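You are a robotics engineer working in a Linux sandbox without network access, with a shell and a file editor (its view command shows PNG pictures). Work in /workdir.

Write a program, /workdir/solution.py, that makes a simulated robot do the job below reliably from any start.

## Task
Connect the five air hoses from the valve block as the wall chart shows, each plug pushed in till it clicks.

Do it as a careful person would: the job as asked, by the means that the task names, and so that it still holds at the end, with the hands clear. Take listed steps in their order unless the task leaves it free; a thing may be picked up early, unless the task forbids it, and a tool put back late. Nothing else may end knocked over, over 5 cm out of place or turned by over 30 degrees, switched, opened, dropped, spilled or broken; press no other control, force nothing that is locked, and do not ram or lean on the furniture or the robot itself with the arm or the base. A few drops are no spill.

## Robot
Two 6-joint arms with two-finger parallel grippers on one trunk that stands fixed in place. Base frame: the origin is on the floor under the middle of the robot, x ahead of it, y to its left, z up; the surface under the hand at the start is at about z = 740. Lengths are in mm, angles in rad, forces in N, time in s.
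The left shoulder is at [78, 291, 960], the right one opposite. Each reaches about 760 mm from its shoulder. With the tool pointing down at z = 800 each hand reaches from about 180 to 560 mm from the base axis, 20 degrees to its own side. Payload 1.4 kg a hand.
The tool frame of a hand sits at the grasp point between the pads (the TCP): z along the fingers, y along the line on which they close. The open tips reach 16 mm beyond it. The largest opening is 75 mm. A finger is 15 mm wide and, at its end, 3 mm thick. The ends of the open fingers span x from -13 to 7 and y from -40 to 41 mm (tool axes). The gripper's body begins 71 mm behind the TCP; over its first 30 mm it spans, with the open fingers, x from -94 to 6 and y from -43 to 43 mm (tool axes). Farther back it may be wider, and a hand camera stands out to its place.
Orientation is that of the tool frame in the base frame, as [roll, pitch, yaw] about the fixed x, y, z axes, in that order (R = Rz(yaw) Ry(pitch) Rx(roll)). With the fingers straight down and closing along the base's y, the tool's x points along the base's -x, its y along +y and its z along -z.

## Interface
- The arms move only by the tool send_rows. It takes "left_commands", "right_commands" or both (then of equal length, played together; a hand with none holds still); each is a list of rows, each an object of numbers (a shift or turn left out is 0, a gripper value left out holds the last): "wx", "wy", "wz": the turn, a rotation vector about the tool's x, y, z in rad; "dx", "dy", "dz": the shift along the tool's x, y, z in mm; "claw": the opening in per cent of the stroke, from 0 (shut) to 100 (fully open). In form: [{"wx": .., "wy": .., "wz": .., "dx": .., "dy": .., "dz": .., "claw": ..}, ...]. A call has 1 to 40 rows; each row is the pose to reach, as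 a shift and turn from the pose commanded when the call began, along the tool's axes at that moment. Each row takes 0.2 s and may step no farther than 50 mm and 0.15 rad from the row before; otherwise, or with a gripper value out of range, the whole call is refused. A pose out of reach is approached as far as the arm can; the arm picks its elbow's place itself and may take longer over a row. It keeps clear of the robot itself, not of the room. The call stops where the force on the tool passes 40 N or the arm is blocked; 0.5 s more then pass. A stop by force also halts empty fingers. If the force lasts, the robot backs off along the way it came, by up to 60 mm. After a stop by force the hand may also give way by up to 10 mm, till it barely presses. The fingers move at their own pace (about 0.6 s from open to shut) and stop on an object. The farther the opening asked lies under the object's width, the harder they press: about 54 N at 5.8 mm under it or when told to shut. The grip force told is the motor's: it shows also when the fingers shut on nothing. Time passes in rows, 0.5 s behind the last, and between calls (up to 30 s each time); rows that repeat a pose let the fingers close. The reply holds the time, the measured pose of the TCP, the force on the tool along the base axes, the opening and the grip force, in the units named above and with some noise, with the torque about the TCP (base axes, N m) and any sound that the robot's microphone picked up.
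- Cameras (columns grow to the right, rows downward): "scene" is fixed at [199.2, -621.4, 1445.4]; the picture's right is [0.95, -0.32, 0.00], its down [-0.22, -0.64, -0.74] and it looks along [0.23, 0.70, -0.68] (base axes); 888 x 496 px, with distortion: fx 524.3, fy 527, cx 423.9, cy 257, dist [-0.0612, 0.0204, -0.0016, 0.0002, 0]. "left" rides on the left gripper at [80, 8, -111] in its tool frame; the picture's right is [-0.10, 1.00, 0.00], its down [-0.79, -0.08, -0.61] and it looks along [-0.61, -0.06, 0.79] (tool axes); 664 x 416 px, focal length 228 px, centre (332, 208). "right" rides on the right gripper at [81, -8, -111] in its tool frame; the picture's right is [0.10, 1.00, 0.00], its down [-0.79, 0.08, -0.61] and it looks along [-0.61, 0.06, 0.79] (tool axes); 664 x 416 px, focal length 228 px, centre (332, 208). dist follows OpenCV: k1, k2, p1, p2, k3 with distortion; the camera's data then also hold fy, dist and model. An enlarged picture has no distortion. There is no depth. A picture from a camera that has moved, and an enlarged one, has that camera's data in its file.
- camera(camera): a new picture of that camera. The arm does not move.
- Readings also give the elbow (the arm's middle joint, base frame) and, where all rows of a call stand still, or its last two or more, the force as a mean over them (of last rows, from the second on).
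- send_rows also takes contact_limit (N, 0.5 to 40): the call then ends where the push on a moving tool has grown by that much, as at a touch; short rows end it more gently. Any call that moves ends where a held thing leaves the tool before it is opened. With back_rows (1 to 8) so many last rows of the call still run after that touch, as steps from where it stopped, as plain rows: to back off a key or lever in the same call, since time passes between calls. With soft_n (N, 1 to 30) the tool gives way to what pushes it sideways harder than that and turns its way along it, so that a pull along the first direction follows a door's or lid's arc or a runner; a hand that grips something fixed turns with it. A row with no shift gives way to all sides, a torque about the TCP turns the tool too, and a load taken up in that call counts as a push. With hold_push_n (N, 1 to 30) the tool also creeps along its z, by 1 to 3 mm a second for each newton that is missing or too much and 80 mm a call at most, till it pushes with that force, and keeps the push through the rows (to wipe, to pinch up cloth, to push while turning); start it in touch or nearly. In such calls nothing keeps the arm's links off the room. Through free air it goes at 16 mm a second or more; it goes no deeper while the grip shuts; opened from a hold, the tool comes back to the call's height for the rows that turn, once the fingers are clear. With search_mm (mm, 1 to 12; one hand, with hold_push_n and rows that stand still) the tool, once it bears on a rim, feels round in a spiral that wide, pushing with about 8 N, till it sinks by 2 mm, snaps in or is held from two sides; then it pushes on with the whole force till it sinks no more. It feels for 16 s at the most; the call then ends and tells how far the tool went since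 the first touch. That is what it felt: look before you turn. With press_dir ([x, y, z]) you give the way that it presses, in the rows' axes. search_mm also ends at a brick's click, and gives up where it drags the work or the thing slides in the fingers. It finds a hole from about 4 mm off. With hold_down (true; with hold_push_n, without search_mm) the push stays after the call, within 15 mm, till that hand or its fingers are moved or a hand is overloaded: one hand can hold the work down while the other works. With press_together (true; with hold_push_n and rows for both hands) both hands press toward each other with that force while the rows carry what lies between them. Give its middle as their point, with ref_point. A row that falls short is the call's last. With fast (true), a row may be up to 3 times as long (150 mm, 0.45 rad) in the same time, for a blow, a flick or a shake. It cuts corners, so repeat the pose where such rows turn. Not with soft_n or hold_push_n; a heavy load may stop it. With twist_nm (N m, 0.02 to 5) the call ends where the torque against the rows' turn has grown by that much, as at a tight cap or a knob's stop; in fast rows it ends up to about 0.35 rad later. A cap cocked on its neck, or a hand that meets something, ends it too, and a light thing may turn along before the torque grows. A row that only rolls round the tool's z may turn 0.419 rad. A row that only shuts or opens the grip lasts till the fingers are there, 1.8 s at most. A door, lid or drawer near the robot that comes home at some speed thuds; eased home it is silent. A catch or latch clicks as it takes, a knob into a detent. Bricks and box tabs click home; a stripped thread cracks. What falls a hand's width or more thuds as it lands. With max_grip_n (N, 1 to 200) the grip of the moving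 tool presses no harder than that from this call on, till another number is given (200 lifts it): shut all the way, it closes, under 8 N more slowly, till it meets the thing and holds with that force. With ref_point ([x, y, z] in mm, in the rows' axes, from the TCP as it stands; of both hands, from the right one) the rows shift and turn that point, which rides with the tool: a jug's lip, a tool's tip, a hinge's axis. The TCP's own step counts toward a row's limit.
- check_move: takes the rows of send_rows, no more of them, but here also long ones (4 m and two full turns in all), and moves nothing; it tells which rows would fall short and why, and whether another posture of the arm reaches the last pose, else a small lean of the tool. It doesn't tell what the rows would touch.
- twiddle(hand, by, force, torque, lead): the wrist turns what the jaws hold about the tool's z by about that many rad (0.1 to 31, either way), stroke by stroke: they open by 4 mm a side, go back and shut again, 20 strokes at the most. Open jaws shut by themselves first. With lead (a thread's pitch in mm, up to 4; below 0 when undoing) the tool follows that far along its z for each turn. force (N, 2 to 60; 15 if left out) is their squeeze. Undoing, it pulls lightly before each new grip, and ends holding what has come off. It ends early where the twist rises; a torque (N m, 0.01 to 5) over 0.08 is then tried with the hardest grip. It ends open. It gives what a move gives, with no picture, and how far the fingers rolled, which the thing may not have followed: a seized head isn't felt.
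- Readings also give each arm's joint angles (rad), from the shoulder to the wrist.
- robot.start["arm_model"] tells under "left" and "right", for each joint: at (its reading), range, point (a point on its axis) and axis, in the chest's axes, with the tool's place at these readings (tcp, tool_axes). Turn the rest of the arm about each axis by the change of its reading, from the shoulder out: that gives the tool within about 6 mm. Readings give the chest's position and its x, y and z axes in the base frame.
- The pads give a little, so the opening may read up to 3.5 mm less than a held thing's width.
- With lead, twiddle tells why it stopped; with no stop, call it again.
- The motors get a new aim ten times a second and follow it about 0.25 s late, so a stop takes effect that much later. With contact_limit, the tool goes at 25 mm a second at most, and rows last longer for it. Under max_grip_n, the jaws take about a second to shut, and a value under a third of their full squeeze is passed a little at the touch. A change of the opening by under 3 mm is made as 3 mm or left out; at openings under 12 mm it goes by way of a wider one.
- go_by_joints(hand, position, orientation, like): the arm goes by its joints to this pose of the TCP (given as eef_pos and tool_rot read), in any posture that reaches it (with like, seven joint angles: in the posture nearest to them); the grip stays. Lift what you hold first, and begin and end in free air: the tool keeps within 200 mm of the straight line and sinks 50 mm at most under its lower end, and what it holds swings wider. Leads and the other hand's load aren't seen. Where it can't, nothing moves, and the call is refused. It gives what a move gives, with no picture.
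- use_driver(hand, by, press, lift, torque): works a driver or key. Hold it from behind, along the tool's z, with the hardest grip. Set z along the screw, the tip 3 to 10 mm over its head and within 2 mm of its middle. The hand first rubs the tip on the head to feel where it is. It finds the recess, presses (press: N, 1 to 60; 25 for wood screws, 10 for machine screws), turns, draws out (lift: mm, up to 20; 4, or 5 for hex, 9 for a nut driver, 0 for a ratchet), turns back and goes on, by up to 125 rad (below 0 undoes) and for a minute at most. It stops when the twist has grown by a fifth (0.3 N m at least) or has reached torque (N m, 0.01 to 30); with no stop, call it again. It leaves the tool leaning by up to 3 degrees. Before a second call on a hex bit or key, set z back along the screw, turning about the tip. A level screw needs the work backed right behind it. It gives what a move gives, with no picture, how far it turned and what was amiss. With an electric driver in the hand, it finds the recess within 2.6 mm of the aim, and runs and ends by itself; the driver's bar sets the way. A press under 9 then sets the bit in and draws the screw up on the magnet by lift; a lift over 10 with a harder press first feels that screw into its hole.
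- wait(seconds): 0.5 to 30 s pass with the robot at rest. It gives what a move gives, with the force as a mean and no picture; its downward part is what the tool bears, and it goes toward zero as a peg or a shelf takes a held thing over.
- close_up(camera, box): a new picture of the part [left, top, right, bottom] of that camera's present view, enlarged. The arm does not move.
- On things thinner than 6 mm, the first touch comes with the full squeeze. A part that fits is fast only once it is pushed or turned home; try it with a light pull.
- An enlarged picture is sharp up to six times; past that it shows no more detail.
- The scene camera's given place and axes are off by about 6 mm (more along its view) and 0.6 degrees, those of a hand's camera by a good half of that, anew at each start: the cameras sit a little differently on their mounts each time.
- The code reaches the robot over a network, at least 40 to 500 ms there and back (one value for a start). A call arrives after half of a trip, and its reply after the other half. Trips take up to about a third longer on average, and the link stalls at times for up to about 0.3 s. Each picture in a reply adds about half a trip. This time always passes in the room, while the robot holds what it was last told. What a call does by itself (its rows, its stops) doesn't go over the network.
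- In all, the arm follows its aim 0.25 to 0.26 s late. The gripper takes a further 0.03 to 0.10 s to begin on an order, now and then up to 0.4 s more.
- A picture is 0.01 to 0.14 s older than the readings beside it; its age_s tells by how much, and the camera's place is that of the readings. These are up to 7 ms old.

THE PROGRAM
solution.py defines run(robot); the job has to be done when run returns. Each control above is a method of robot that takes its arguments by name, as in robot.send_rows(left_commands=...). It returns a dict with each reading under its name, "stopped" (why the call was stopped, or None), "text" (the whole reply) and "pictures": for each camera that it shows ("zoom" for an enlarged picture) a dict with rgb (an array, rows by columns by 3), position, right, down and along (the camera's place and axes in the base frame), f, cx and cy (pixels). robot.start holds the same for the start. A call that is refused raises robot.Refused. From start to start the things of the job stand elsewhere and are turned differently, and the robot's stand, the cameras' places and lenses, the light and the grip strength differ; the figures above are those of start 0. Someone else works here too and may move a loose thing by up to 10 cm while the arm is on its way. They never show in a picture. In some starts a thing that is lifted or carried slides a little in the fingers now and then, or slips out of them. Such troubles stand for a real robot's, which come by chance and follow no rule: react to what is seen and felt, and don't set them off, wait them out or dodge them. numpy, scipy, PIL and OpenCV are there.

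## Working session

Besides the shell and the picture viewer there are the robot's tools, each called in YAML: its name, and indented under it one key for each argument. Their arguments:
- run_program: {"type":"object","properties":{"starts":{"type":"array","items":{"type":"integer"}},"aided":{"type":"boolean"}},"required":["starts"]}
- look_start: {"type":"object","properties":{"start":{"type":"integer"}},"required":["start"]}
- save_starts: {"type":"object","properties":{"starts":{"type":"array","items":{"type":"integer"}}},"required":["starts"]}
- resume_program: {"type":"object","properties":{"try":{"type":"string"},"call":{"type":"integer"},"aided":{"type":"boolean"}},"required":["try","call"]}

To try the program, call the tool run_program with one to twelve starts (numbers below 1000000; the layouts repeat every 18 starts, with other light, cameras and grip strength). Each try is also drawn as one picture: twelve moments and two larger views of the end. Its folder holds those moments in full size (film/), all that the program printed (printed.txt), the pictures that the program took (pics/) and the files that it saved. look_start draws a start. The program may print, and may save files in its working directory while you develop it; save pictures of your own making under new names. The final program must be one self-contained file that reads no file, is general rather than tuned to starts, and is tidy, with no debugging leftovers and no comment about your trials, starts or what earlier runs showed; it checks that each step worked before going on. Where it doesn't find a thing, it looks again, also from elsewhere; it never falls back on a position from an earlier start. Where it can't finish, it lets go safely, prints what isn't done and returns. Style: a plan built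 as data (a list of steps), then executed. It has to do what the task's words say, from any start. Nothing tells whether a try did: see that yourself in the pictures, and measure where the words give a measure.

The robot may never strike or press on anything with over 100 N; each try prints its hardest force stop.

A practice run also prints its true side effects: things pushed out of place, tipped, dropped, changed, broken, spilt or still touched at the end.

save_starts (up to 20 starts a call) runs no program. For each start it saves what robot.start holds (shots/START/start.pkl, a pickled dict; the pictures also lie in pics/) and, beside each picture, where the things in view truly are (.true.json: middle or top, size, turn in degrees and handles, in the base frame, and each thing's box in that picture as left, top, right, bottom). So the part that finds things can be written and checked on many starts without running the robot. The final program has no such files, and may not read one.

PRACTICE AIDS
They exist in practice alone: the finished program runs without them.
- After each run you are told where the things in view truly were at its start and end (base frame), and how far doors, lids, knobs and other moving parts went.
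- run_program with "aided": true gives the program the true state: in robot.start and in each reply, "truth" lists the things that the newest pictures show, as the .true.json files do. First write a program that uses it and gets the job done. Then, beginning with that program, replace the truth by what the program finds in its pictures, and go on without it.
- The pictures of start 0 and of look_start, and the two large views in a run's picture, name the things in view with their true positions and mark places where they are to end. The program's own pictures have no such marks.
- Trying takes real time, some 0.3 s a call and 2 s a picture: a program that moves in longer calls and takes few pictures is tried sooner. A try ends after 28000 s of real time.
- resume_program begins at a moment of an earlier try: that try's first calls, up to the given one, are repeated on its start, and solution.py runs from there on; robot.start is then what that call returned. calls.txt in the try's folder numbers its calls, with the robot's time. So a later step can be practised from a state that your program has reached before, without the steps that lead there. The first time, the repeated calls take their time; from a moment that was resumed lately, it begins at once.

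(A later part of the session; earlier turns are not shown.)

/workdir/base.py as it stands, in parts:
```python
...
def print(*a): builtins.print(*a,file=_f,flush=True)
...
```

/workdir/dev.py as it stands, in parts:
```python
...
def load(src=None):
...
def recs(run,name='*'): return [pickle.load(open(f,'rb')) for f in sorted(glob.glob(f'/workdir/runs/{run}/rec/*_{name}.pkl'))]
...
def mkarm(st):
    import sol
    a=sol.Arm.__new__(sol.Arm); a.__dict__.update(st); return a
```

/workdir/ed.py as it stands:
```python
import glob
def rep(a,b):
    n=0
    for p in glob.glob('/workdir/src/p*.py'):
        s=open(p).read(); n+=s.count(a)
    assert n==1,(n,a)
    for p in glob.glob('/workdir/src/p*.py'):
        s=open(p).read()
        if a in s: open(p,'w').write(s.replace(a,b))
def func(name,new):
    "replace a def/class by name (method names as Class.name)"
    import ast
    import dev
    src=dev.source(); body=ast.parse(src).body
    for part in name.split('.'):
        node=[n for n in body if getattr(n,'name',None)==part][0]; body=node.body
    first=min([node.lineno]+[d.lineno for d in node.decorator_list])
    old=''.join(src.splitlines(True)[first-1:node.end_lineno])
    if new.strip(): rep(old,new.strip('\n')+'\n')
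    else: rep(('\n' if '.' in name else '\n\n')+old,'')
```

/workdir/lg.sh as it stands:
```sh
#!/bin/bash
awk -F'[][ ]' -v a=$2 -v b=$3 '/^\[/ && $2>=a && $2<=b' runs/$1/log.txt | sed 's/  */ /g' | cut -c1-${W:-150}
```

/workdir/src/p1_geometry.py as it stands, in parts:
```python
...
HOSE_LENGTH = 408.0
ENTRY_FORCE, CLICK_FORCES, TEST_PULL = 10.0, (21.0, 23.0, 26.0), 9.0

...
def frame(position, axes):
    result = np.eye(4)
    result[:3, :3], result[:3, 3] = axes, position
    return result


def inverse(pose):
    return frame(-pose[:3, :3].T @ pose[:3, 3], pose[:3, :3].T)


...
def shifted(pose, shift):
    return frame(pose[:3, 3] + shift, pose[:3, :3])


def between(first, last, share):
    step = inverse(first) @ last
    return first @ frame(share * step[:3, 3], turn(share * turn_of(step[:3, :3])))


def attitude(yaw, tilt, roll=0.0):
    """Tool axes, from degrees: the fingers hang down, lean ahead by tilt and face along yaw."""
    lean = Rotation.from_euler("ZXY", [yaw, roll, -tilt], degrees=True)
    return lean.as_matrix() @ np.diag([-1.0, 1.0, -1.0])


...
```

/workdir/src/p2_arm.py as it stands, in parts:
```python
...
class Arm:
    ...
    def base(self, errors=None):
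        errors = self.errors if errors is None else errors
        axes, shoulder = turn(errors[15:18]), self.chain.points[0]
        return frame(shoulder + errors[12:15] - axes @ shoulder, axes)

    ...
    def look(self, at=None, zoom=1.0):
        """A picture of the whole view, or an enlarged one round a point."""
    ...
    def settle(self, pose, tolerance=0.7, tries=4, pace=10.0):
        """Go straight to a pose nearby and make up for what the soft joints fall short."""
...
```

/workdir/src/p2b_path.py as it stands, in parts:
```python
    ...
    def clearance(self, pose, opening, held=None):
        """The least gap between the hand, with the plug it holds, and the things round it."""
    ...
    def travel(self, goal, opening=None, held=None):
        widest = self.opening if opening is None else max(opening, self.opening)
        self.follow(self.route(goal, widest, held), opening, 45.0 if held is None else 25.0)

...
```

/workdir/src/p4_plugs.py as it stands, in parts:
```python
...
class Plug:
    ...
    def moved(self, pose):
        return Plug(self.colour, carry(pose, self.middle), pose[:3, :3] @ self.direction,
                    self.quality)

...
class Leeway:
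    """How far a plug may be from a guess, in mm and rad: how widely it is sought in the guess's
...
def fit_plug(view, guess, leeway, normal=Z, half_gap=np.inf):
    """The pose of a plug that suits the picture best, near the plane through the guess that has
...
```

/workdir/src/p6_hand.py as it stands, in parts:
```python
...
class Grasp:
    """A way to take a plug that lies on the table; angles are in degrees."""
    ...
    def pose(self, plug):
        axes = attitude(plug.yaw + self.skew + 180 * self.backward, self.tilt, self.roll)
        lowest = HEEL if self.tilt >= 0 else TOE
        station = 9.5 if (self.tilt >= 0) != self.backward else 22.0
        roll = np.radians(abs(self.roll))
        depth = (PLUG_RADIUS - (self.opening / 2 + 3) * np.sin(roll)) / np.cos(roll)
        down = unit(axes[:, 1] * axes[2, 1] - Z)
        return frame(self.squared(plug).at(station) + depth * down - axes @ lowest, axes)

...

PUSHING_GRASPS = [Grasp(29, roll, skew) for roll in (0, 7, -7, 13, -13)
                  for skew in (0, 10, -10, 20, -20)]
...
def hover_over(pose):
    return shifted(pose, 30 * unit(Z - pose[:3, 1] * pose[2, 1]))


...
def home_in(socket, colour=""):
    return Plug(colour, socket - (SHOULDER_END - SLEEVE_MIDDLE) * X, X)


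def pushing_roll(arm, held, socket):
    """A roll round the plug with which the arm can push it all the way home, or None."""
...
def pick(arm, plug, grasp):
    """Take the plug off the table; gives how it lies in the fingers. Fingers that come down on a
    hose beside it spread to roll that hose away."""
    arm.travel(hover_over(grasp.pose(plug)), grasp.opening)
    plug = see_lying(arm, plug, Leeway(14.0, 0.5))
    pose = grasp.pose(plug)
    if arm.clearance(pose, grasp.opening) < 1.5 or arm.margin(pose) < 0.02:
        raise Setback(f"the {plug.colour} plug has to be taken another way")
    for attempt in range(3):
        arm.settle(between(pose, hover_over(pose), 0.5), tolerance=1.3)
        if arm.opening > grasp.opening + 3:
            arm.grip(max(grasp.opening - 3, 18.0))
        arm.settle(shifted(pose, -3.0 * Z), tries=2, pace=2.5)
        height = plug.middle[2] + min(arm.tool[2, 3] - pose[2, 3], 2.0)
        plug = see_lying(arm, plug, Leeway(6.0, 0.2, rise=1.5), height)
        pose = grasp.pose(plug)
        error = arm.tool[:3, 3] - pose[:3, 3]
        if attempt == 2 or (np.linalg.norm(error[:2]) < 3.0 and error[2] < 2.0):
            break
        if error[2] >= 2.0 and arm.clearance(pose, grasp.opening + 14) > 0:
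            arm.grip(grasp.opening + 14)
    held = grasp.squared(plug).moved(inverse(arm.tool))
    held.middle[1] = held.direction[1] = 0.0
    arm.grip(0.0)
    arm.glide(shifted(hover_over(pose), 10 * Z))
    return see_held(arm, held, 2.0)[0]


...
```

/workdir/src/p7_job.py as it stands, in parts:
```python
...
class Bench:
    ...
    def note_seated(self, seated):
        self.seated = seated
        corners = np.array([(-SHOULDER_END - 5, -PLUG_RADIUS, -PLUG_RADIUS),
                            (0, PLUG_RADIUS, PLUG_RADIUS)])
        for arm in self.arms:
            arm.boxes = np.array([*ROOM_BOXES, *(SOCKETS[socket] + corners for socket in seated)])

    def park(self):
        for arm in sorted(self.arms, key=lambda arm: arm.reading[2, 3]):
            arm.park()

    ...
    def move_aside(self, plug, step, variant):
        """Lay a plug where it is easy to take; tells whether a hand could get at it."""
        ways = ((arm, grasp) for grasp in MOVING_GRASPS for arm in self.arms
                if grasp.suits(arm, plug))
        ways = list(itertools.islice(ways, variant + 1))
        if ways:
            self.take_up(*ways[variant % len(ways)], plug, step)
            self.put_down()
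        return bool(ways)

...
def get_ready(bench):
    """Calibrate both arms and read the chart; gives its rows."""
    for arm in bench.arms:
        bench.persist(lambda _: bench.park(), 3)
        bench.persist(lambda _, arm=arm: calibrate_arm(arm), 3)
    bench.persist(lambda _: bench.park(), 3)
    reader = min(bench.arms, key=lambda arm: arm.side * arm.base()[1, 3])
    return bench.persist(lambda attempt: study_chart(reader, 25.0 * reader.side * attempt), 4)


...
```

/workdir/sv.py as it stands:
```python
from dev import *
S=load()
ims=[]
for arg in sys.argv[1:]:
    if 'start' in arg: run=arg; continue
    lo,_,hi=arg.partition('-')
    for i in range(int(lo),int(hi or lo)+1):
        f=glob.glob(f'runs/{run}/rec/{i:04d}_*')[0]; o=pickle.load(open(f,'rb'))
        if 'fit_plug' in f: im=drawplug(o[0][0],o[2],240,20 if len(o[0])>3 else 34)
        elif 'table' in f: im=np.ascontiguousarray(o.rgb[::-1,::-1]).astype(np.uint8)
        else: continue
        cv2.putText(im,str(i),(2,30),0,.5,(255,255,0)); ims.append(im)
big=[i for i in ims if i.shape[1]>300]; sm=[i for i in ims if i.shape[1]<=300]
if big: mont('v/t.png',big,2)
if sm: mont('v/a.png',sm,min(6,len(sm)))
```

View /workdir/runs/021_start6/film.png

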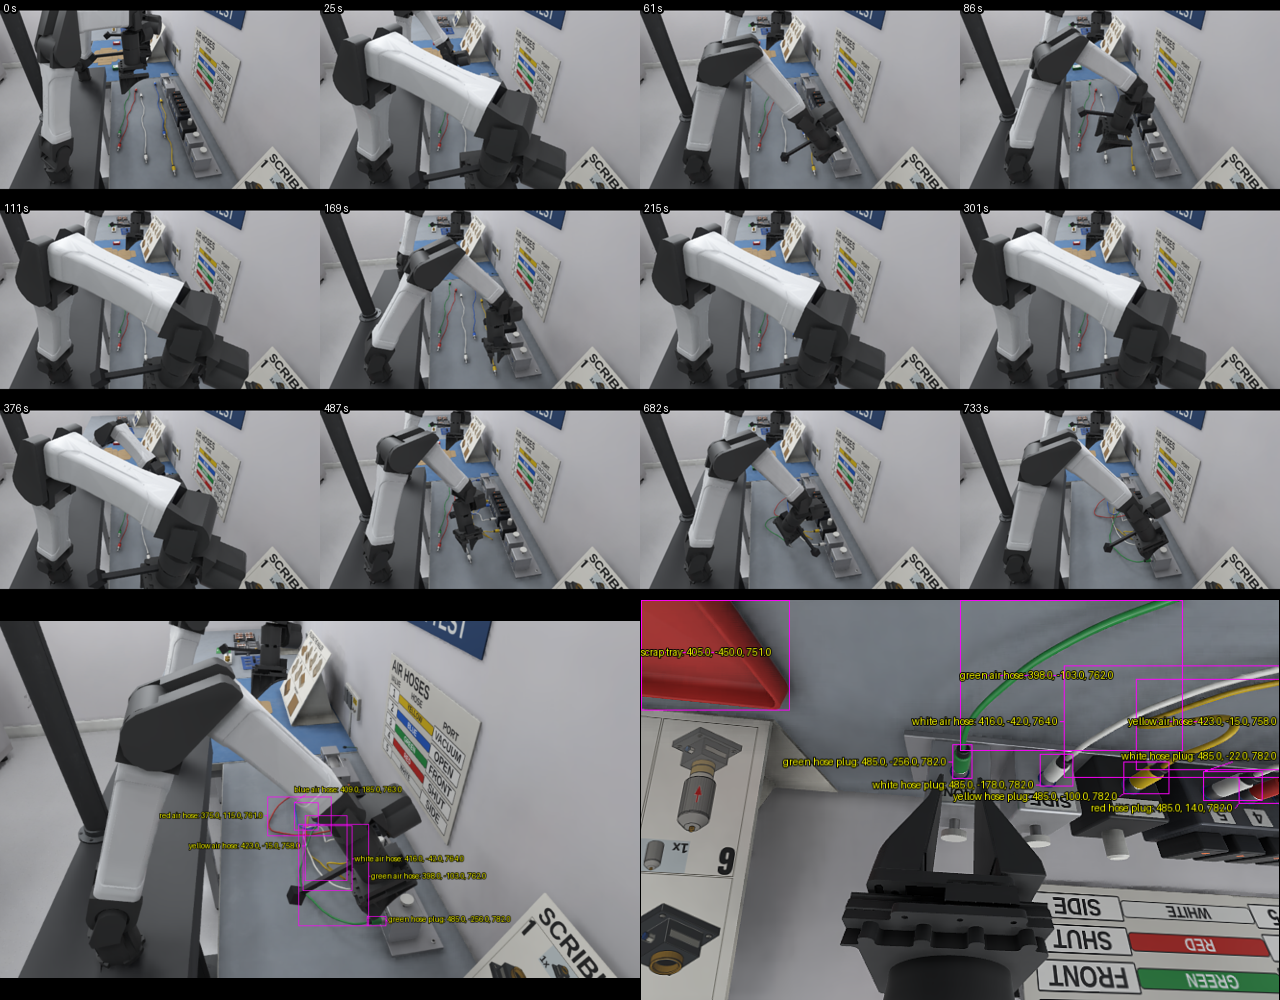

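```bash
cd /workdir && cat > st.py <<'EOF'
import sys,re
for d in sys.argv[1:]:
    out=[]; cur=None
    for l in open(d+'/log.txt'):
        if ' TAKE ' in l: w=l.split(); cur=[w[0][1:]+':'+w[3][0]+w[4][0]+' ']; out.append(cur); first=True; n=0
        elif cur is None: continue
        elif ' settle ' in l and first: n+=1
        elif ' held ' in l and first: w=l.split(); cur.append('p%d d%.0f t%.0f '%(n//2,float(w[7]),float(w[11]))); first=False; nm=0
        elif ' miss ' in l:
            nm+=1
            if nm>1: cur.append('?' if 'None' in l else '.')
        elif ' push ' in l: w=l.split(); F=float(w[3]); cur.append('' if F==-9 else 'e' if 0<F<15 else '%.0f%s'%(F,'!' if 'snap' in l else ','))
    print(d[5:],' | '.join(''.join(c) for c in out))
EOF
python st.py runs/021_start*; ./lg.sh 021_start5 160 167; ./lg.sh 021_start6 288 291; grep -h "  fit" runs/021_start*/log.txt | grep -oE "(red|blue|green|yellow|white) .* q [0-9.-]+" | awk '{print $1,int($NF*20)/20}' | sort | uniq -c | awk '{printf "%s:%s×%s ",$2,$3,$1}'
```

```text
021_start1 104:rb p3 d8 t28 ..e21! | 141:lb p1 d11 t25 .e.e21! | 171:ry p1 d8 t30 .e21! | 195:ry p1 d7 t29 ..e21! | 221:rw p2 d8 t28 ..e21! | 256:rw p3 d8 t29 .e21! | 291:rr p1 d7 t29 .e21! | 317:rr p2 d7 t29 ..e21! | 351:rg p1 d7 t28 ..e21! | 379:rg p3 d-7 t-154  | 412:rg p2 d7 t28 .e21!
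021_start2 88:lw p1 d5 t30 ..e21! | 116:lw p1 d7 t28 .?e21! | 143:lb p1 d7 t29 ..e21! | 170:lr p1 d7 t14  | 188:lb p1 d5 t29 .e21! | 215:lr p2 d7 t29 .e21,23! | 245:lr p1 d7 t30 .e21! | 270:ly p1 d7 t29 .e21! | 295:ly p1 d7 t30 .e21! | 322:rg p1 d5 t30 ..e21! | 350:rg p1 d7 t27 .e21!
021_start5 102:lb p1 d6 t29 ..e21! | 130:lb p1 d7 t30 .e.e21! | 157:lw  | 176:lw p1 d7 t28 ...e21! | 205:rw p1 d7 t28 .e.e..e21! | 240:ly p1 d7 t28 ..e21! | 266:ry p1 d7 t29 .e21! | 290:rg p1 d7 t29 ..e21! | 316:rg p1 d7 t29 ...e21! | 345:lr p1 d7 t29 ..e21! | 373:lr p1 d8 t29 ..e21!
021_start6 99:lb p3 d7 t15  | 138:ry p2 d7 t29 .e.e21! | 172:ly p1 d6 t29 .e21,23! | 199:lb p1 d7 t29 .e21! | 226:lb p1 d6 t24 .e.e21! | 255:lw p1 d7 t29 .e21! | 281:lw p1 d7 t29  | 299:lw p1 d7 t29  | 319:rw p1 d8 t-0  | 338:rw p1 d7 t30 .e21,23! | 363:lr p1 d7 t29 ..e21! | 391:lr p1 d7 t29 .e21! | 416:lg p1 d7 t29 .e.e21! | 444:rg p1 d-6 t-154  | 462:rg p1 d7 t28 .e21!
[160 239] l 2 [-114.71 228.67 32.54] lead [ 3. 4. 1. -8. 4. 3.] w 21.1 F [-4.7, 1.6, 1.0]
[161 240] l 1 [-113.05 228.16 32.49] lead [ 2. 4. -0. -7. 3. 2.] w 21.1 F [-4.6, 0.9, 1.0]
[161 240] settle [-0.35 0.24 -0.23] [0.11 0.02 0. ]
[162 242] l 8 [-109.77 227.05 17.56] lead [ 0. 8. 8. -13. 1. 0.] w 21.1 F [-0.7, 0.2, 2.4]
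[163 243] l 2 [-109.59 227.76 17.28] lead [ -0. 13. 13. -14. -1. 1.] w 21.1 F [3.0, -1.9, 6.1]
[163 243] settle [ 3.11 -0.16 2.55] [ 0.05 -0.55 -0.05]
[164 243] fit 48 white [-112.52 237.07 6.7 ] [-0.03 1. -0. ] q 0.42 off [ 0.44 1.15 -0.32]
[165 245] l 1 [-111.94 228.08 17.22] lead [ 1. 15. 9. -17. 0. 5.] w 11.9 F [2.0, -0.1, 4.4]
[166 247] l 4 [-113.95 229.14 53.56] lead [-1. -6. -8. 10. -1. 4.] w 11.9 F [-1.3, -0.4, -1.7]
[167 247] fit 49 white [-113.38 239.05 42.71] [-0.23 0.97 0.01] q 0.00 off [ 0.91 0.5 -0.31]
[167 247] ! see_held Setback the white plug lies askew in the fingers 
[167 247] ! take_up Setback the white plug lies askew in the fingers 
[167 247] ! connect Setback the white plug lies askew in the fingers 
[167 247] REST [-130. 272. 17.] yaw 90
[288 406] fit 88 white [-151.56 -236.01 8.75] [-0.01 -1. 0. ] q 0.54 off [0.9 0.81 0.3 ]
[289 408] l 1 [-151.84 -229.95 18.81] lead [ 0. 13. 3. -5. -2. -1.] w 12.2 F [-1.4, -0.4, 1.6]
[290 409] l 4 [-152.87 -226.95 52.06] lead [ -1. -13. -1. 3. 1. 4.] w 12.2 F [-1.3, 2.3, -0.5]
[291 409] fit 89 white [-152.99 -232.6 42.41] [-0.01 -1. -0.02] q 0.56 off [0.02 0.18 0.38]
[291 409] held heel s 11.8 depth 7.3 y 0.0 tilt 29.3 skew 0.6 w 12.2
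[291 409] ! connect Setback the white plug cannot be pushed as it lies in the fingers 
[291 409] REST [-150. -232. 17.] yaw -90
blue:0.35×1 blue:0.45×2 blue:0.5×20 blue:0.55×49 blue:0.6×9 blue:0.65×1 green:0.35×3 green:0.4×4 green:0.45×18 green:0.5×33 green:0.55×25 green:0.6×2 red:0.45×2 red:0.5×25 red:0.55×43 red:0.6×7 red:0.65×1 white:0×2 white:0.25×2 white:0.35×1 white:0.4×1 white:0.45×3 white:0.5×8 white:0.55×31 white:0.6×43 white:0.65×8 yellow:0.45×3 yellow:0.5×26 yellow:0.55×22 yellow:0.6×21 
```

```bash
cd /workdir && python sv.py 021_start5 47-49 021_start6 87-89 021_start1 26-30 38-42; ./lg.sh 021_start1 105 160 | grep -vE "lead"; ./lg.sh 021_start5 215 232 | grep -E "miss|push|hole"
```

```text
[106 135] fit 26 blue [-155.78 -214.54 7.41] [-0.1 -0.99 -0. ] q 0.58 off [2.7 0.29 0.76]
[108 137] settle [-0.46 -0.63 -0.82] [-0.27 -0.05 -0.14]
[110 140] settle [2.98 0.87 2.2 ] [-0.14 -0.44 0.31]
[111 140] fit 27 blue [-155.95 -213.31 6.87] [-0.1 -1. -0. ] q 0.55 off [-0.17 1.23 0.26]
[113 143] settle [-1.13 -0.42 -0.47] [ 0.07 0.16 -0.13]
[115 146] settle [3.48 1. 3.01] [ 0.15 -0.64 0.14]
[116 146] fit 28 blue [-156.02 -214.21 6.83] [-0.1 -1. 0. ] q 0.54 off [-0.07 -0.9 -0.05]
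[119 150] settle [-0.39 0.49 0.35] [-0.16 -0.05 -0.07]
[121 153] settle [3.43 0.54 3.26] [ 0.27 -0.53 0.03]
[122 153] fit 29 blue [-155.97 -215.3 7.2 ] [-0.1 -1. -0. ] q 0.54 off [ 0.05 -1.1 0.12]
[125 156] fit 30 blue [-157.41 -217.9 46.16] [ 0.1 -1. 0.01] q 0.52 off [-0.02 -0.73 1.44]
[125 156] held heel s 7.3 depth 8.2 y -0.1 tilt 28.3 skew 1.1 w 12.2
[127 161] fit 31 blue [-43.01 35.31 45.27] [ 1. -0.02 0.01] q 0.51 off [ 0.04 0.15 -0.05]
[127 161] held heel s 7.2 depth 8.1 y 0.1 tilt 28.1 skew 0.1 w 12.2
[127 161] hole [ 0. 0.32 -0.15] tip [-13.42 -1.4 3.49]
[127 161] miss [ 0. -1.28 -1.79] []
[129 164] fit 32 blue [-31.56 35.05 41.87] [ 1. 0.01 -0.01] q 0.53 off [ 0. 0.1 -0.03]
[129 164] held heel s 7.2 depth 8.1 y 0.2 tilt 28.0 skew 0.4 w 12.2
[129 164] hole [ 0. -2.54 1.4 ] tip [-1.96 -0.65 -0.47]
[129 164] miss [ 0. 2.01 -2.72] []
[131 168] fit 33 blue [-29.53 33.15 44.73] [ 1. 0. -0.01] q 0.49 off [ 0.1 -0.2 0.05]
[131 168] held heel s 7.1 depth 8.1 y -0.0 tilt 28.0 skew 0.5 w 12.2
[131 168] hole [ 0. -2.28 1.3 ] tip [ 0.07 -2.8 2.47]
[131 168] miss [ 0. -0.52 1.2 ] []
[132 171] push 10.5 depth 3.8 None
[133 171] fit 34 blue [-25.73 33.96 43.73] [ 1. -0.01 0. ] q 0.48 off [ 0.06 0. -0.05]
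[133 171] held heel s 7.0 depth 8.1 y -0.0 tilt 28.1 skew 0.1 w 12.2
[134 175] reply send_rows ['heard: snap'] 
[134 175] push 21.0 depth 9.7 snap
[135 178] push -9.0 depth 9.0 None
[137 180] DONE blue 3
[137 180] STEP blue 0 attempt 0
[139 184] table 35
[140 184] table 36
[141 184] fit 37 blue [-118.09 205.99 6.87] [-0.14 0.99 -0.09] q 0.55 off [-0.09 4.99 0.22]
[141 184] TAKE left blue [-118. 206. 7.] yaw 98 (29, 0, -20, False)
[143 192] fit 38 blue [-117.95 212.13 8.35] [-0.18 0.98 0.01] q 0.62 off [0.15 6.15 1.7 ]
[147 196] settle [ 0.29 -0.23 -0.84] [-0.04 0.13 0.05]
[149 200] settle [ 0.45 -1.41 2.28] [-0.23 -0.3 0.2 ]
[150 200] fit 39 blue [-117.7 212.6 7.19] [-0.19 0.98 0.02] q 0.59 off [ 0.25 0.47 -0.44]
[153 203] fit 40 blue [-119.28 216.43 48.38] [0.13 0.99 0.07] q 0.55 off [0.2 2.2 5.91]
[153 203] held heel s 4.6 depth 11.4 y 0.2 tilt 24.7 skew 2.1 w 12.3
[155 209] fit 41 blue [-43.95 299.07 44.75] [1. 0.01 0. ] q 0.59 off [-0.02 0. -0.03]
[155 209] held heel s 4.6 depth 11.3 y 0.2 tilt 24.4 skew 2.4 w 12.3
[155 209] hole [ 0. -0.84 -0.05] tip [-14.35 -0.61 2.89]
[155 209] miss [ 0. -0.95 -3.37] []
[157 212] fit 42 blue [-29.04 299.37 43.23] [ 1. -0.01 -0. ] q 0.60 off [-0.09 -0.01 0.06]
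[157 212] held heel s 4.6 depth 11.4 y 0.2 tilt 24.3 skew 2.1 w 12.3
[157 212] hole [ 0. -0.82 1.02] tip [ 0.56 -0.85 1.1 ]
[157 212] miss [0. 0.03 0.34] []
[158 216] push 10.0 depth 1.4 None
[160 218] fit 43 blue [-29.33 298.8 42.5 ] [1. 0. 0.] q 0.60 off [-0.01 -0. 0.07]
[160 218] held heel s 4.5 depth 11.4 y 0.2 tilt 23.9 skew 2.0 w 12.3
[160 218] hole [ 0. -1. 0.89] tip [ 0.27 -1.17 0.6 ]
[160 218] miss [ 0. -0.14 -0.17] []
[219 341] hole [ 0. -0.26 0.15] tip [-14.46 0.23 4.87]
[219 341] miss [ 0. 1.27 -1.63] []
[221 345] hole [ 0. -0.88 0.32] tip [-0.87 -0.84 1.33]
[221 345] miss [0. 0.1 0.61] []
[222 348] push 10.0 depth 0.2 None
[224 351] hole [ 0. -0.35 0.54] tip [-0.74 -0.37 1.43]
[224 351] miss [0. 0.02 0.54] []
[225 355] push 10.5 depth -0.2 None
[227 358] hole [ 0. -0.88 1.24] tip [-2.01 -0.76 -2.21]
[227 358] miss [ 0. 0.26 -4.4 ] []
[229 362] hole [ 0. -0.9 0.74] tip [-0.63 -1.11 2.23]
[229 362] miss [ 0. -0.17 1.2 ] []
[230 365] push 11.5 depth 3.5 None
[232 370] push 21.0 depth 9.8 snap
```

View /workdir/v/a.png

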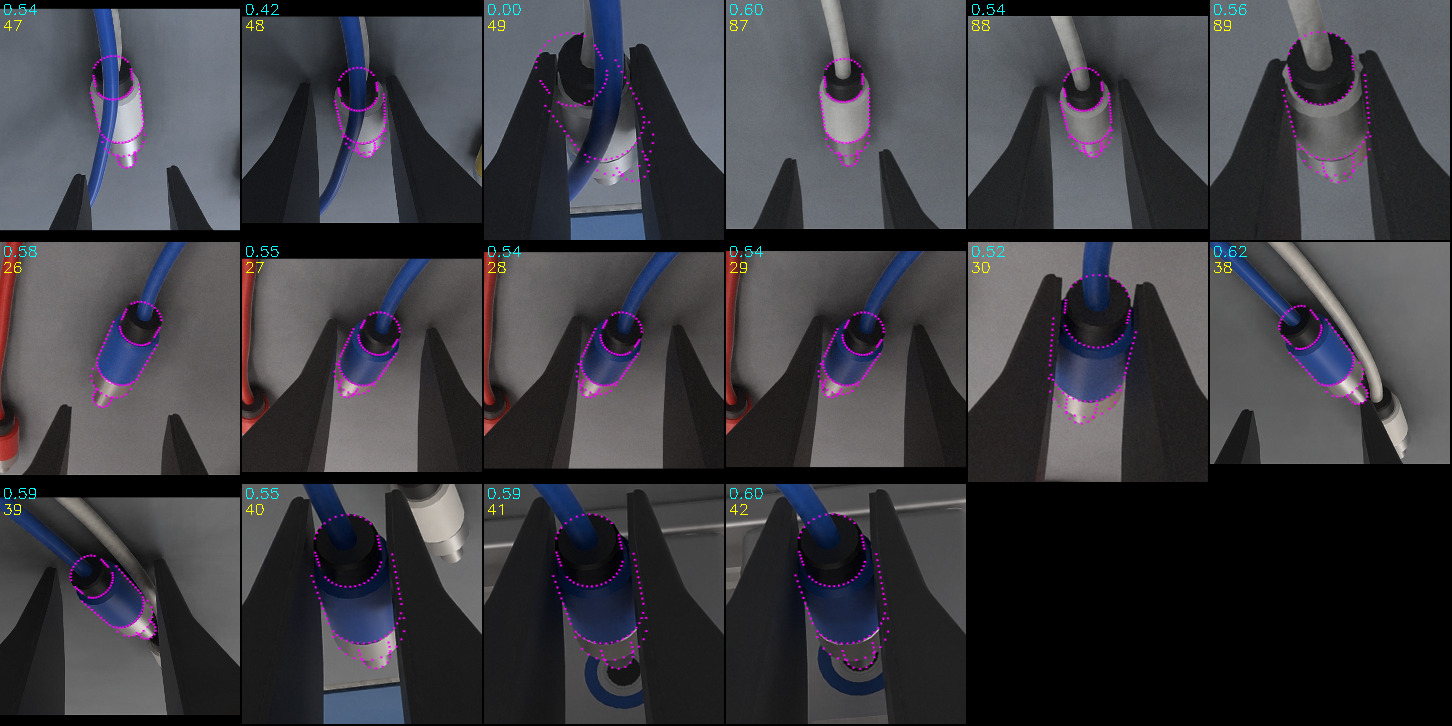

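```bash
cd /workdir && python - <<'EOF'
from ed import *
func('Bench.inspect','''
    def shows_seated(self, socket):
        """Whether a socket's plug is seen in it, from the sides or else from close by."""
        def seen_by(arm):
            return fit_plug(arm.look(plug.middle, 6), plug, Leeway(10.0, 0.1, 4.0)).quality > 0.3

        plug = home_in(SOCKETS[socket], self.seated[socket])
        self.park()
        arms = self.nearer_first(plug.middle)
        if any(map(seen_by, arms)):
            return True
        arms[0].travel(frame(SOCKETS[socket] + 75 * (Z - X), attitude(0, 20)), STROKE)
        return seen_by(arms[0])

    def inspect(self):
        """Look at each filled socket once more, and strike out those whose plug is gone."""
        self.note_seated({socket: colour for socket, colour in self.seated.items()
                          if self.shows_seated(socket)})
''')
func('Bench.pushers','''
    def nearer_first(self, point):
        return sorted(self.arms, key=lambda arm: arm.side * (arm.base()[1, 3] - point[1]))

    def pushers(self, socket):
        """The arms that can push a plug into the socket."""
        plug = home_in(SOCKETS[socket])
        held = plug.moved(inverse(PUSHING_GRASPS[0].pose(plug)))
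        return [arm for arm in self.nearer_first(plug.middle)
                if pushing_roll(arm, held, SOCKETS[socket]) is not None]
''')
rep("reader = min(bench.arms, key=lambda arm: arm.side * arm.base()[1, 3])","reader = bench.nearer_first(CHART_ROWS[2])[0]")
rep("for grasp in MOVING_GRASPS for arm in self.arms","for grasp in MOVING_GRASPS for arm in self.nearer_first(plug.middle)")
rep("station = 9.5 if","station = 8.7 if")
rep("Grasp(29, roll, skew)","Grasp(30, roll, skew)")
rep("10.0, (21.0, 23.0, 26.0), 9.0","12.0, (21.5, 23.0, 26.0), 9.0")
rep('''    for attempt in range(3):
        arm.settle(between(pose, hover_over(pose), 0.5), tolerance=1.3)''','''    trim = np.zeros(3)
    for attempt in range(3):
        arm.settle(between(pose, hover_over(pose), 0.5), tolerance=1.3)''')
rep("arm.settle(shifted(pose, -3.0 * Z), tries=2, pace=2.5)","arm.settle(shifted(pose, trim - 3.0 * Z), tries=2, pace=2.5)")
rep('''        if attempt == 2 or (np.linalg.norm(error[:2]) < 3.0 and error[2] < 2.0):
            break
''','''        if attempt == 2 or (abs(error @ plug.direction) < 2.2 and abs(error @ pose[:3, 1]) < 4.0
                            and error[2] < 2.0):
            break
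        trim = np.clip(trim - 0.7 * error * (1, 1, 0), -3, 3)
''')
from dev import *
S=load(); a=mkarm(recs('021_start6','arm')[0])
for so in (1,4,8):
  for t in (25,27,29,30,32):
    p=S.home_in(S.SOCKETS[so]); print(so,t,[round(a.clearance(S.shifted(S.Grasp(t).pose(p),d*S.X),13.),1) for d in(-2,0,2,4)])
EOF
```

```text
1 25 [np.float64(3.5), np.float64(1.5), np.float64(0.3), np.float64(-1.7)]
1 27 [np.float64(4.9), np.float64(3.0), np.float64(1.3), np.float64(-0.4)]
1 29 [np.float64(6.4), np.float64(4.5), np.float64(2.8), np.float64(0.9)]
1 30 [np.float64(7.2), np.float64(5.3), np.float64(3.5), np.float64(1.6)]
1 32 [np.float64(8.7), np.float64(6.9), np.float64(4.9), np.float64(2.9)]
4 25 [np.float64(3.5), np.float64(1.5), np.float64(0.3), np.float64(-1.7)]
4 27 [np.float64(4.9), np.float64(3.0), np.float64(1.3), np.float64(-0.4)]
4 29 [np.float64(6.4), np.float64(4.5), np.float64(2.8), np.float64(0.9)]
4 30 [np.float64(7.2), np.float64(5.3), np.float64(3.5), np.float64(1.6)]
4 32 [np.float64(8.7), np.float64(6.9), np.float64(4.9), np.float64(2.9)]
8 25 [np.float64(3.5), np.float64(1.5), np.float64(0.3), np.float64(-1.7)]
8 27 [np.float64(4.9), np.float64(3.0), np.float64(1.3), np.float64(-0.4)]
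8 29 [np.float64(6.4), np.float64(4.5), np.float64(2.8), np.float64(0.9)]
8 30 [np.float64(7.2), np.float64(5.3), np.float64(3.5), np.float64(1.6)]
8 32 [np.float64(8.7), np.float64(6.9), np.float64(4.9), np.float64(2.9)]
```

run_program:
  starts: [0,3,4,8,9,10,14,16]

```text
start 0: the program ran to its end; ended at 870 s after 472 calls; force stops 1, the hardest at 40 N; side effects: none; picture: runs/022_start0/film.png
truly, at the start (base frame, mm): yellow air hose middle [296.0, 182.0, 743.0]; yellow hose plug middle [312.0, 407.0, 747.0], turned 175.0 degrees; yellow hose plug middle [276.0, -43.0, 747.0], turned -5.0 degrees; blue air hose middle [396.0, 11.0, 743.0]; blue hose plug middle [392.0, 236.0, 747.0], turned -179.0 degrees; blue hose plug middle [396.0, -215.0, 747.0], turned 0.0 degrees; green air hose middle [184.0, 46.0, 743.0]; green hose plug middle [179.0, 272.0, 747.0], turned -179.0 degrees; green hose plug middle [184.0, -179.0, 747.0], turned 1.0 degrees; red air hose middle [263.0, 63.0, 743.0]; red hose plug middle [270.0, 288.0, 747.0], turned 178.0 degrees; red hose plug middle [251.0, -162.0, 747.0], turned -3.0 degrees; white air hose middle [351.0, -45.0, 743.0]; white hose plug middle [358.0, 180.0, 747.0], turned 178.0 degrees; white hose plug middle [340.0, -271.0, 747.0], turned -2.0 degrees
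truly, at the end (base frame, mm): yellow air hose middle [333.0, 19.0, 759.0]; yellow hose plug middle [435.0, 122.0, 782.0], turned 84.0 degrees; yellow hose plug middle [435.0, -100.0, 782.0], turned -90.0 degrees; blue air hose middle [372.0, 179.0, 766.0]; blue hose plug middle [435.0, 86.0, 782.0], turned 91.0 degrees; green air hose middle [246.0, -17.0, 752.0]; green hose plug middle [435.0, 50.0, 782.0], turned 93.0 degrees; green hose plug middle [183.0, -191.0, 747.0], turned 18.0 degrees; red air hose middle [328.0, 116.0, 761.0]; red hose plug middle [435.0, 220.0, 782.0], turned -86.0 degrees; red hose plug middle [435.0, 14.0, 782.0], turned 95.0 degrees; white air hose middle [350.0, -57.0, 759.0]; white hose plug middle [435.0, -22.0, 782.0], turned 90.0 degrees; white hose plug middle [435.0, -178.0, 782.0], turned -91.0 degrees; green board pack middle [175.0, 640.0, 750.0], turned -86.0 degrees; scrap tray middle [355.0, -450.0, 751.0], turned -90.0 degrees
Not done: the green hose's plug at its port (the right arm has no clear way to the place).

start 3: the program ran to its end; ended at 696 s after 417 calls; force stops 0; side effects: none; picture: runs/022_start3/film.png
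truly, at the start (base frame, mm): yellow air hose middle [398.0, 48.0, 743.0]; yellow hose plug middle [398.0, 274.0, 747.0], turned 180.0 degrees; yellow hose plug middle [420.0, -176.0, 747.0], turned 13.0 degrees; blue air hose middle [417.0, -39.0, 745.0]; blue hose plug middle [271.0, 89.0, 747.0], turned -107.0 degrees; blue hose plug middle [428.0, -244.0, 747.0], turned -13.0 degrees; green air hose middle [332.0, 135.0, 743.0]; green hose plug middle [327.0, 360.0, 747.0], turned -179.0 degrees; green hose plug middle [332.0, -91.0, 747.0], turned 0.0 degrees; red air hose middle [376.0, -75.0, 743.0]; red hose plug middle [373.0, 151.0, 747.0], turned -180.0 degrees; red hose plug middle [374.0, -301.0, 747.0], turned 0.0 degrees; white air hose middle [450.0, 78.0, 743.0]; white hose plug middle [494.0, 299.0, 747.0], turned 169.0 degrees; white hose plug middle [428.0, -145.0, 747.0], turned 1.0 degrees; copper nozzle middle [425.0, -640.0, 875.0], turned -90.0 degrees
truly, at the end (base frame, mm): yellow air hose middle [433.0, 9.0, 758.0]; yellow hose plug middle [535.0, 122.0, 782.0], turned 91.0 degrees; yellow hose plug middle [535.0, -100.0, 782.0], turned -89.0 degrees; blue air hose middle [491.0, 171.0, 773.0]; blue hose plug middle [535.0, 349.0, 782.0], turned -87.0 degrees; blue hose plug middle [535.0, 86.0, 782.0], turned 89.0 degrees; green air hose middle [447.0, -101.0, 767.0]; green hose plug middle [535.0, 50.0, 782.0], turned 89.0 degrees; green hose plug middle [535.0, -256.0, 782.0], turned 88.0 degrees; red air hose middle [427.0, 115.0, 760.0]; red hose plug middle [535.0, 220.0, 782.0], turned -89.0 degrees; red hose plug middle [535.0, 14.0, 782.0], turned -89.0 degrees; white air hose middle [486.0, -31.0, 771.0]; white hose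 plug middle [535.0, -22.0, 782.0], turned 92.0 degrees; white hose plug middle [535.0, -177.0, 782.0], turned -93.0 degrees; copper nozzle middle [425.0, -640.0, 875.0], turned -90.0 degrees
All five hoses are connected as the chart shows.

start 4: the program ran to its end; ended at 677 s after 441 calls; force stops 0; side effects: none; picture: runs/022_start4/film.png
truly, at the start (base frame, mm): yellow air hose middle [330.0, -21.0, 743.0]; yellow hose plug middle [300.0, 203.0, 747.0], turned -173.0 degrees; yellow hose plug middle [356.0, -245.0, 747.0], turned 7.0 degrees; blue air hose middle [404.0, -75.0, 745.0]; blue hose plug middle [343.0, 142.0, 747.0], turned -166.0 degrees; blue hose plug middle [458.0, -294.0, 747.0], turned 15.0 degrees; green air hose middle [243.0, -144.0, 743.0]; green hose plug middle [242.0, 81.0, 747.0], turned 180.0 degrees; green hose plug middle [240.0, -369.0, 747.0], turned 0.0 degrees; red air hose middle [348.0, -11.0, 744.0]; red hose plug middle [400.0, 208.0, 747.0], turned 169.0 degrees; red hose plug middle [293.0, -230.0, 747.0], turned -11.0 degrees; white air hose middle [437.0, -8.0, 743.0]; white hose plug middle [460.0, 216.0, 747.0], turned 173.0 degrees; white hose plug middle [404.0, -232.0, 747.0], turned -7.0 degrees
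truly, at the end (base frame, mm): yellow air hose middle [377.0, -135.0, 761.0]; yellow hose plug middle [485.0, -28.0, 782.0], turned 94.0 degrees; yellow hose plug middle [485.0, -250.0, 782.0], turned 82.0 degrees; blue air hose middle [389.0, 60.0, 764.0]; blue hose plug middle [485.0, 200.0, 782.0], turned 85.0 degrees; blue hose plug middle [485.0, -64.0, 782.0], turned 90.0 degrees; green air hose middle [396.0, -252.0, 765.0]; green hose plug middle [485.0, -100.0, 782.0], turned 93.0 degrees; green hose plug middle [485.0, -406.0, 782.0], turned 91.0 degrees; red air hose middle [377.0, -27.0, 759.0]; red hose plug middle [485.0, 70.0, 782.0], turned 90.0 degrees; red hose plug middle [485.0, -136.0, 782.0], turned 70.0 degrees; white air hose middle [435.0, -213.0, 756.0]; white hose plug middle [485.0, -172.0, 782.0], turned 90.0 degrees; white hose plug middle [485.0, -328.0, 782.0], turned -90.0 degrees; green board pack middle [225.0, 490.0, 750.0], turned -86.0 degrees
truly, parts that move: brown mailer right lid wing turns from 90 (shut) to 0 (open) degrees: 0 at the start, 0 to 0 on the way, 0 at the end
All five hoses are connected as the chart shows.

start 8: the program ran to its end; ended at 459 s after 282 calls; force stops 2, the hardest at 40 N; side effects: none; picture: runs/022_start8/film.png
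truly, at the start (base frame, mm): yellow air hose middle [434.0, -44.0, 743.0]; yellow hose plug middle [408.0, 180.0, 747.0], turned -175.0 degrees; yellow hose plug middle [454.0, -268.0, 747.0], turned 4.0 degrees; blue air hose middle [482.0, 116.0, 744.0]; blue hose plug middle [508.0, 338.0, 747.0], turned -11.0 degrees; blue hose plug middle [460.0, -106.0, 747.0], turned 168.0 degrees; green air hose middle [285.0, -1.0, 743.0]; green hose plug middle [300.0, 224.0, 747.0], turned 176.0 degrees; green hose plug middle [266.0, -226.0, 747.0], turned -4.0 degrees; red air hose middle [352.0, 88.0, 743.0]; red hose plug middle [363.0, 313.0, 747.0], turned 177.0 degrees; red hose plug middle [337.0, -137.0, 747.0], turned -3.0 degrees; white air hose middle [459.0, 14.0, 746.0]; white hose plug middle [380.0, 187.0, 750.0], turned 77.0 degrees; white hose plug middle [432.0, -202.0, 747.0], turned 171.0 degrees
truly, at the end (base frame, mm): yellow air hose middle [444.0, -12.0, 751.0]; yellow hose plug middle [424.0, 181.0, 747.0], turned 5.0 degrees; yellow hose plug middle [535.0, -100.0, 782.0], turned 87.0 degrees; blue air hose middle [464.0, 190.0, 763.0]; blue hose plug middle [535.0, 350.0, 782.0], turned -90.0 degrees; blue hose plug middle [535.0, 86.0, 782.0], turned 87.0 degrees; green air hose middle [285.0, -1.0, 743.0]; green hose plug middle [300.0, 224.0, 747.0], turned 176.0 degrees; green hose plug middle [266.0, -226.0, 747.0], turned -4.0 degrees; red air hose middle [352.0, 88.0, 743.0]; red hose plug middle [364.0, 313.0, 747.0], turned 176.0 degrees; red hose plug middle [337.0, -137.0, 747.0], turned -5.0 degrees; white air hose middle [450.0, 12.0, 749.0]; white hose plug middle [411.0, 230.0, 747.0], turned 27.0 degrees; white hose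 plug middle [445.0, -213.0, 747.0], turned 177.0 degrees; green board pack middle [275.0, 640.0, 750.0], turned -86.0 degrees
Not done: the yellow hose's plug at its valve (the right arm has no clear way to the place).
Not done: the white hose's plug at its valve (the right arm has no clear way to the place).
Not done: the white hose's plug at its port (the right arm has no clear way to the place).
Not done: the red hose's plug at its valve (the right arm has no clear way to the place).
Not done: the red hose's plug at its port (the right arm has no clear way to the place).
Not done: the green hose's plug at its valve (the right arm has no clear way to the place).
Not done: the green hose's plug at its port (the right arm has no clear way to the place).

start 9: the program ran to its end; ended at 358 s after 214 calls; force stops 0; side effects: none; picture: runs/022_start9/film.png
truly, at the start (base frame, mm): yellow air hose middle [385.0, 190.0, 743.0]; yellow hose plug middle [362.0, 414.0, 747.0], turned -175.0 degrees; yellow hose plug middle [404.0, -35.0, 747.0], turned 5.0 degrees; blue air hose middle [495.0, -14.0, 743.0]; blue hose plug middle [474.0, 210.0, 747.0], turned 160.0 degrees; blue hose plug middle [511.0, -238.0, 747.0], turned 2.0 degrees; green air hose middle [385.0, -3.0, 744.0]; green hose plug middle [327.0, 214.0, 747.0], turned -169.0 degrees; green hose plug middle [436.0, -222.0, 747.0], turned 16.0 degrees; red air hose middle [346.0, 63.0, 743.0]; red hose plug middle [352.0, 287.0, 747.0], turned -179.0 degrees; red hose plug middle [332.0, -162.0, 747.0], turned -3.0 degrees; white air hose middle [441.0, 181.0, 746.0]; white hose plug middle [480.0, 374.0, 747.0], turned -177.0 degrees; white hose plug middle [275.0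, 116.0, 747.0], turned -105.0 degrees
truly, at the end (base frame, mm): yellow air hose middle [385.0, 190.0, 743.0]; yellow hose plug middle [362.0, 414.0, 747.0], turned -175.0 degrees; yellow hose plug middle [404.0, -35.0, 747.0], turned 5.0 degrees; blue air hose middle [462.0, 228.0, 753.0]; blue hose plug middle [535.0, 400.0, 782.0], turned 89.0 degrees; blue hose plug middle [468.0, 5.0, 747.0], turned 8.0 degrees; green air hose middle [456.0, -40.0, 759.0]; green hose plug middle [535.0, 100.0, 782.0], turned -92.0 degrees; green hose plug middle [535.0, -206.0, 782.0], turned -90.0 degrees; red air hose middle [346.0, 63.0, 743.0]; red hose plug middle [352.0, 288.0, 747.0], turned -179.0 degrees; red hose plug middle [332.0, -162.0, 747.0], turned -2.0 degrees; white air hose middle [448.0, 169.0, 745.0]; white hose plug middle [485.0, 372.0, 747.0], turned 175.0 degrees; white hose plug middle [303.0, 100.0, 747.0], turned -110.0 degrees; scrap tray middle [455.0, -400.0, 751.0], turned -90.0 degrees
Not done: the blue hose's plug at its valve (the right arm has no clear way to the place).
Not done: the yellow hose's plug at its valve (the right arm has no clear way to the place).
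Not done: the yellow hose's plug at its port (the right arm has no clear way to the place).
Not done: the red hose's plug at its valve (the right arm has no clear way to the place).
Not done: the red hose's plug at its port (the right arm has no clear way to the place).
Not done: the white hose's plug at its valve (the right arm has no clear way to the place).
Not done: the white hose's plug at its port (the right arm has no clear way to the place).

start 10: the program ran to its end; ended at 750 s after 432 calls; force stops 0; side effects: none; picture: runs/022_start10/film.png
truly, at the start (base frame, mm): yellow air hose middle [392.0, 118.0, 743.0]; yellow hose plug middle [381.0, 344.0, 747.0], turned -178.0 degrees; yellow hose plug middle [398.0, -107.0, 747.0], turned 2.0 degrees; blue air hose middle [465.0, 83.0, 743.0]; blue hose plug middle [436.0, 306.0, 747.0], turned -174.0 degrees; blue hose plug middle [489.0, -140.0, 747.0], turned 38.0 degrees; green air hose middle [336.0, -77.0, 743.0]; green hose plug middle [306.0, 147.0, 747.0], turned -173.0 degrees; green hose plug middle [362.0, -301.0, 747.0], turned 7.0 degrees; red air hose middle [367.0, -10.0, 743.0]; red hose plug middle [339.0, 214.0, 747.0], turned -173.0 degrees; red hose plug middle [391.0, -234.0, 747.0], turned 7.0 degrees; white air hose middle [477.0, -31.0, 744.0]; white hose plug middle [437.0, 190.0, 747.0], turned -172.0 degrees; white hose plug middle [514.0, -252.0, 747.0], turned 10.0 degrees
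truly, at the end (base frame, mm): yellow air hose middle [433.0, -34.0, 761.0]; yellow hose plug middle [535.0, 72.0, 782.0], turned 89.0 degrees; yellow hose plug middle [535.0, -150.0, 782.0], turned -90.0 degrees; blue air hose middle [483.0, 165.0, 760.0]; blue hose plug middle [535.0, 300.0, 782.0], turned -90.0 degrees; blue hose plug middle [535.0, 36.0, 782.0], turned 90.0 degrees; green air hose middle [444.0, -150.0, 772.0]; green hose plug middle [535.0, 0.0, 782.0], turned 89.0 degrees; green hose plug middle [535.0, -306.0, 782.0], turned 93.0 degrees; red air hose middle [427.0, 55.0, 763.0]; red hose plug middle [535.0, 170.0, 782.0], turned 89.0 degrees; red hose plug middle [535.0, -36.0, 782.0], turned 93.0 degrees; white air hose middle [436.0, -115.0, 766.0]; white hose plug middle [535.0, -72.0, 782.0], turned 90.0 degrees; white hose plug middle [535.0, -228.0, 782.0], turned -88.0 degrees; green board pack middle [275.0, 590.0, 750.0], turned -86.0 degrees
All five hoses are connected as the chart shows.

start 14: the program ran to its end; ended at 379 s after 230 calls; force stops 0; side effects: none; picture: runs/022_start14/film.png
truly, at the start (base frame, mm): yellow air hose middle [408.0, 179.0, 743.0]; yellow hose plug middle [463.0, 397.0, 747.0], turned 166.0 degrees; yellow hose plug middle [348.0, -38.0, 747.0], turned -15.0 degrees; blue air hose middle [373.0, 133.0, 746.0]; blue hose plug middle [352.0, 355.0, 747.0], turned 1.0 degrees; blue hose plug middle [419.0, -88.0, 747.0], turned -173.0 degrees; green air hose middle [268.0, 140.0, 743.0]; green hose plug middle [304.0, 363.0, 747.0], turned 167.0 degrees; green hose plug middle [231.0, -82.0, 747.0], turned -10.0 degrees; red air hose middle [283.0, 6.0, 743.0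]; red hose plug middle [312.0, 229.0, 747.0], turned 168.0 degrees; red hose plug middle [260.0, -218.0, 747.0], turned -5.0 degrees; white air hose middle [366.0, 41.0, 745.0]; white hose plug middle [242.0, 45.0, 747.0], turned -37.0 degrees; white hose plug middle [369.0, -141.0, 747.0], turned -19.0 degrees
truly, at the end (base frame, mm): yellow air hose middle [406.0, 176.0, 743.0]; yellow hose plug middle [401.0, 387.0, 747.0], turned -156.0 degrees; yellow hose plug middle [348.0, -39.0, 747.0], turned -14.0 degrees; blue air hose middle [392.0, 208.0, 760.0]; blue hose plug middle [485.0, 350.0, 782.0], turned -89.0 degrees; blue hose plug middle [485.0, 86.0, 782.0], turned -89.0 degrees; green air hose middle [268.0, 141.0, 743.0]; green hose plug middle [304.0, 364.0, 747.0], turned 166.0 degrees; green hose plug middle [232.0, -82.0, 747.0], turned -10.0 degrees; red air hose middle [282.0, 6.0, 743.0]; red hose plug middle [313.0, 229.0, 747.0], turned 168.0 degrees; red hose plug middle [260.0, -219.0, 747.0], turned -5.0 degrees; white air hose middle [408.0, 4.0, 760.0]; white hose plug middle [485.0, -22.0, 782.0], turned 90.0 degrees; white hose plug middle [374.0, -141.0, 747.0], turned 158.0 degrees; copper nozzle middle [375.0, -640.0, 875.0], turned -90.0 degrees
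Not done: the white hose's plug at its port (the left arm has no clear way to the place).
Not done: the yellow hose's plug at its port (the left arm has no clear way to the place).
Not done: the yellow hose's plug at its valve (the left arm has no clear way to the place).
Not done: the red hose's plug at its valve (the left arm has no clear way to the place).
Not done: the red hose's plug at its port (the left arm has no clear way to the place).
Not done: the green hose's plug at its valve (the left arm has no clear way to the place).
Not done: the green hose's plug at its port (the left arm has no clear way to the place).

start 16: the program ran to its end; ended at 604 s after 393 calls; force stops 0; side effects: none; picture: runs/022_start16/film.png
truly, at the start (base frame, mm): yellow air hose middle [353.0, 22.0, 743.0]; yellow hose plug middle [346.0, 248.0, 747.0], turned -179.0 degrees; yellow hose plug middle [355.0, -203.0, 747.0], turned 1.0 degrees; blue air hose middle [393.0, -1.0, 743.0]; blue hose plug middle [389.0, 224.0, 747.0], turned -180.0 degrees; blue hose plug middle [392.0, -227.0, 747.0], turned 0.0 degrees; green air hose middle [204.0, -59.0, 743.0]; green hose plug middle [192.0, 167.0, 747.0], turned -177.0 degrees; green hose plug middle [212.0, -284.0, 747.0], turned 2.0 degrees; red air hose middle [235.0, -183.0, 743.0]; red hose plug middle [189.0, 38.0, 747.0], turned -178.0 degrees; red hose plug middle [278.0, -404.0, 747.0], turned 12.0 degrees; white air hose middle [331.0, -115.0, 743.0]; white hose plug middle [337.0, 105.0, 747.0], turned -9.0 degrees; white hose plug middle [416.0, -309.0, 747.0], turned -133.0 degrees
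truly, at the end (base frame, mm): yellow air hose middle [372.0, -98.0, 757.0]; yellow hose plug middle [435.0, -28.0, 782.0], turned -87.0 degrees; yellow hose plug middle [435.0, -250.0, 782.0], turned -91.0 degrees; blue air hose middle [368.0, 34.0, 759.0]; blue hose plug middle [435.0, 200.0, 782.0], turned -89.0 degrees; blue hose plug middle [435.0, -64.0, 782.0], turned 87.0 degrees; green air hose middle [203.0, -59.0, 743.0]; green hose plug middle [194.0, 167.0, 747.0], turned -176.0 degrees; green hose plug middle [213.0, -284.0, 747.0], turned 0.0 degrees; red air hose middle [266.0, -120.0, 751.0]; red hose plug middle [192.0, 40.0, 747.0], turned 13.0 degrees; red hose plug middle [435.0, -136.0, 782.0], turned 93.0 degrees; white air hose middle [357.0, -194.0, 759.0]; white hose plug middle [435.0, -172.0, 781.0], turned -100.0 degrees; white hose plug middle [435.0, -328.0, 782.0], turned 89.0 degrees; green board pack middle [175.0, 490.0, 750.0], turned -86.0 degrees
truly, parts that move: brown mailer right lid wing turns from 90 (shut) to 0 (open) degrees: 0 at the start, 0 to 0 on the way, 0 at the end
Not done: the red hose's plug at its port (the right arm has no clear way to the place).
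Not done: the green hose's plug at its valve (the right arm has no clear way to the place).
Not done: the green hose's plug at its port (the right arm has no clear way to the place).
```

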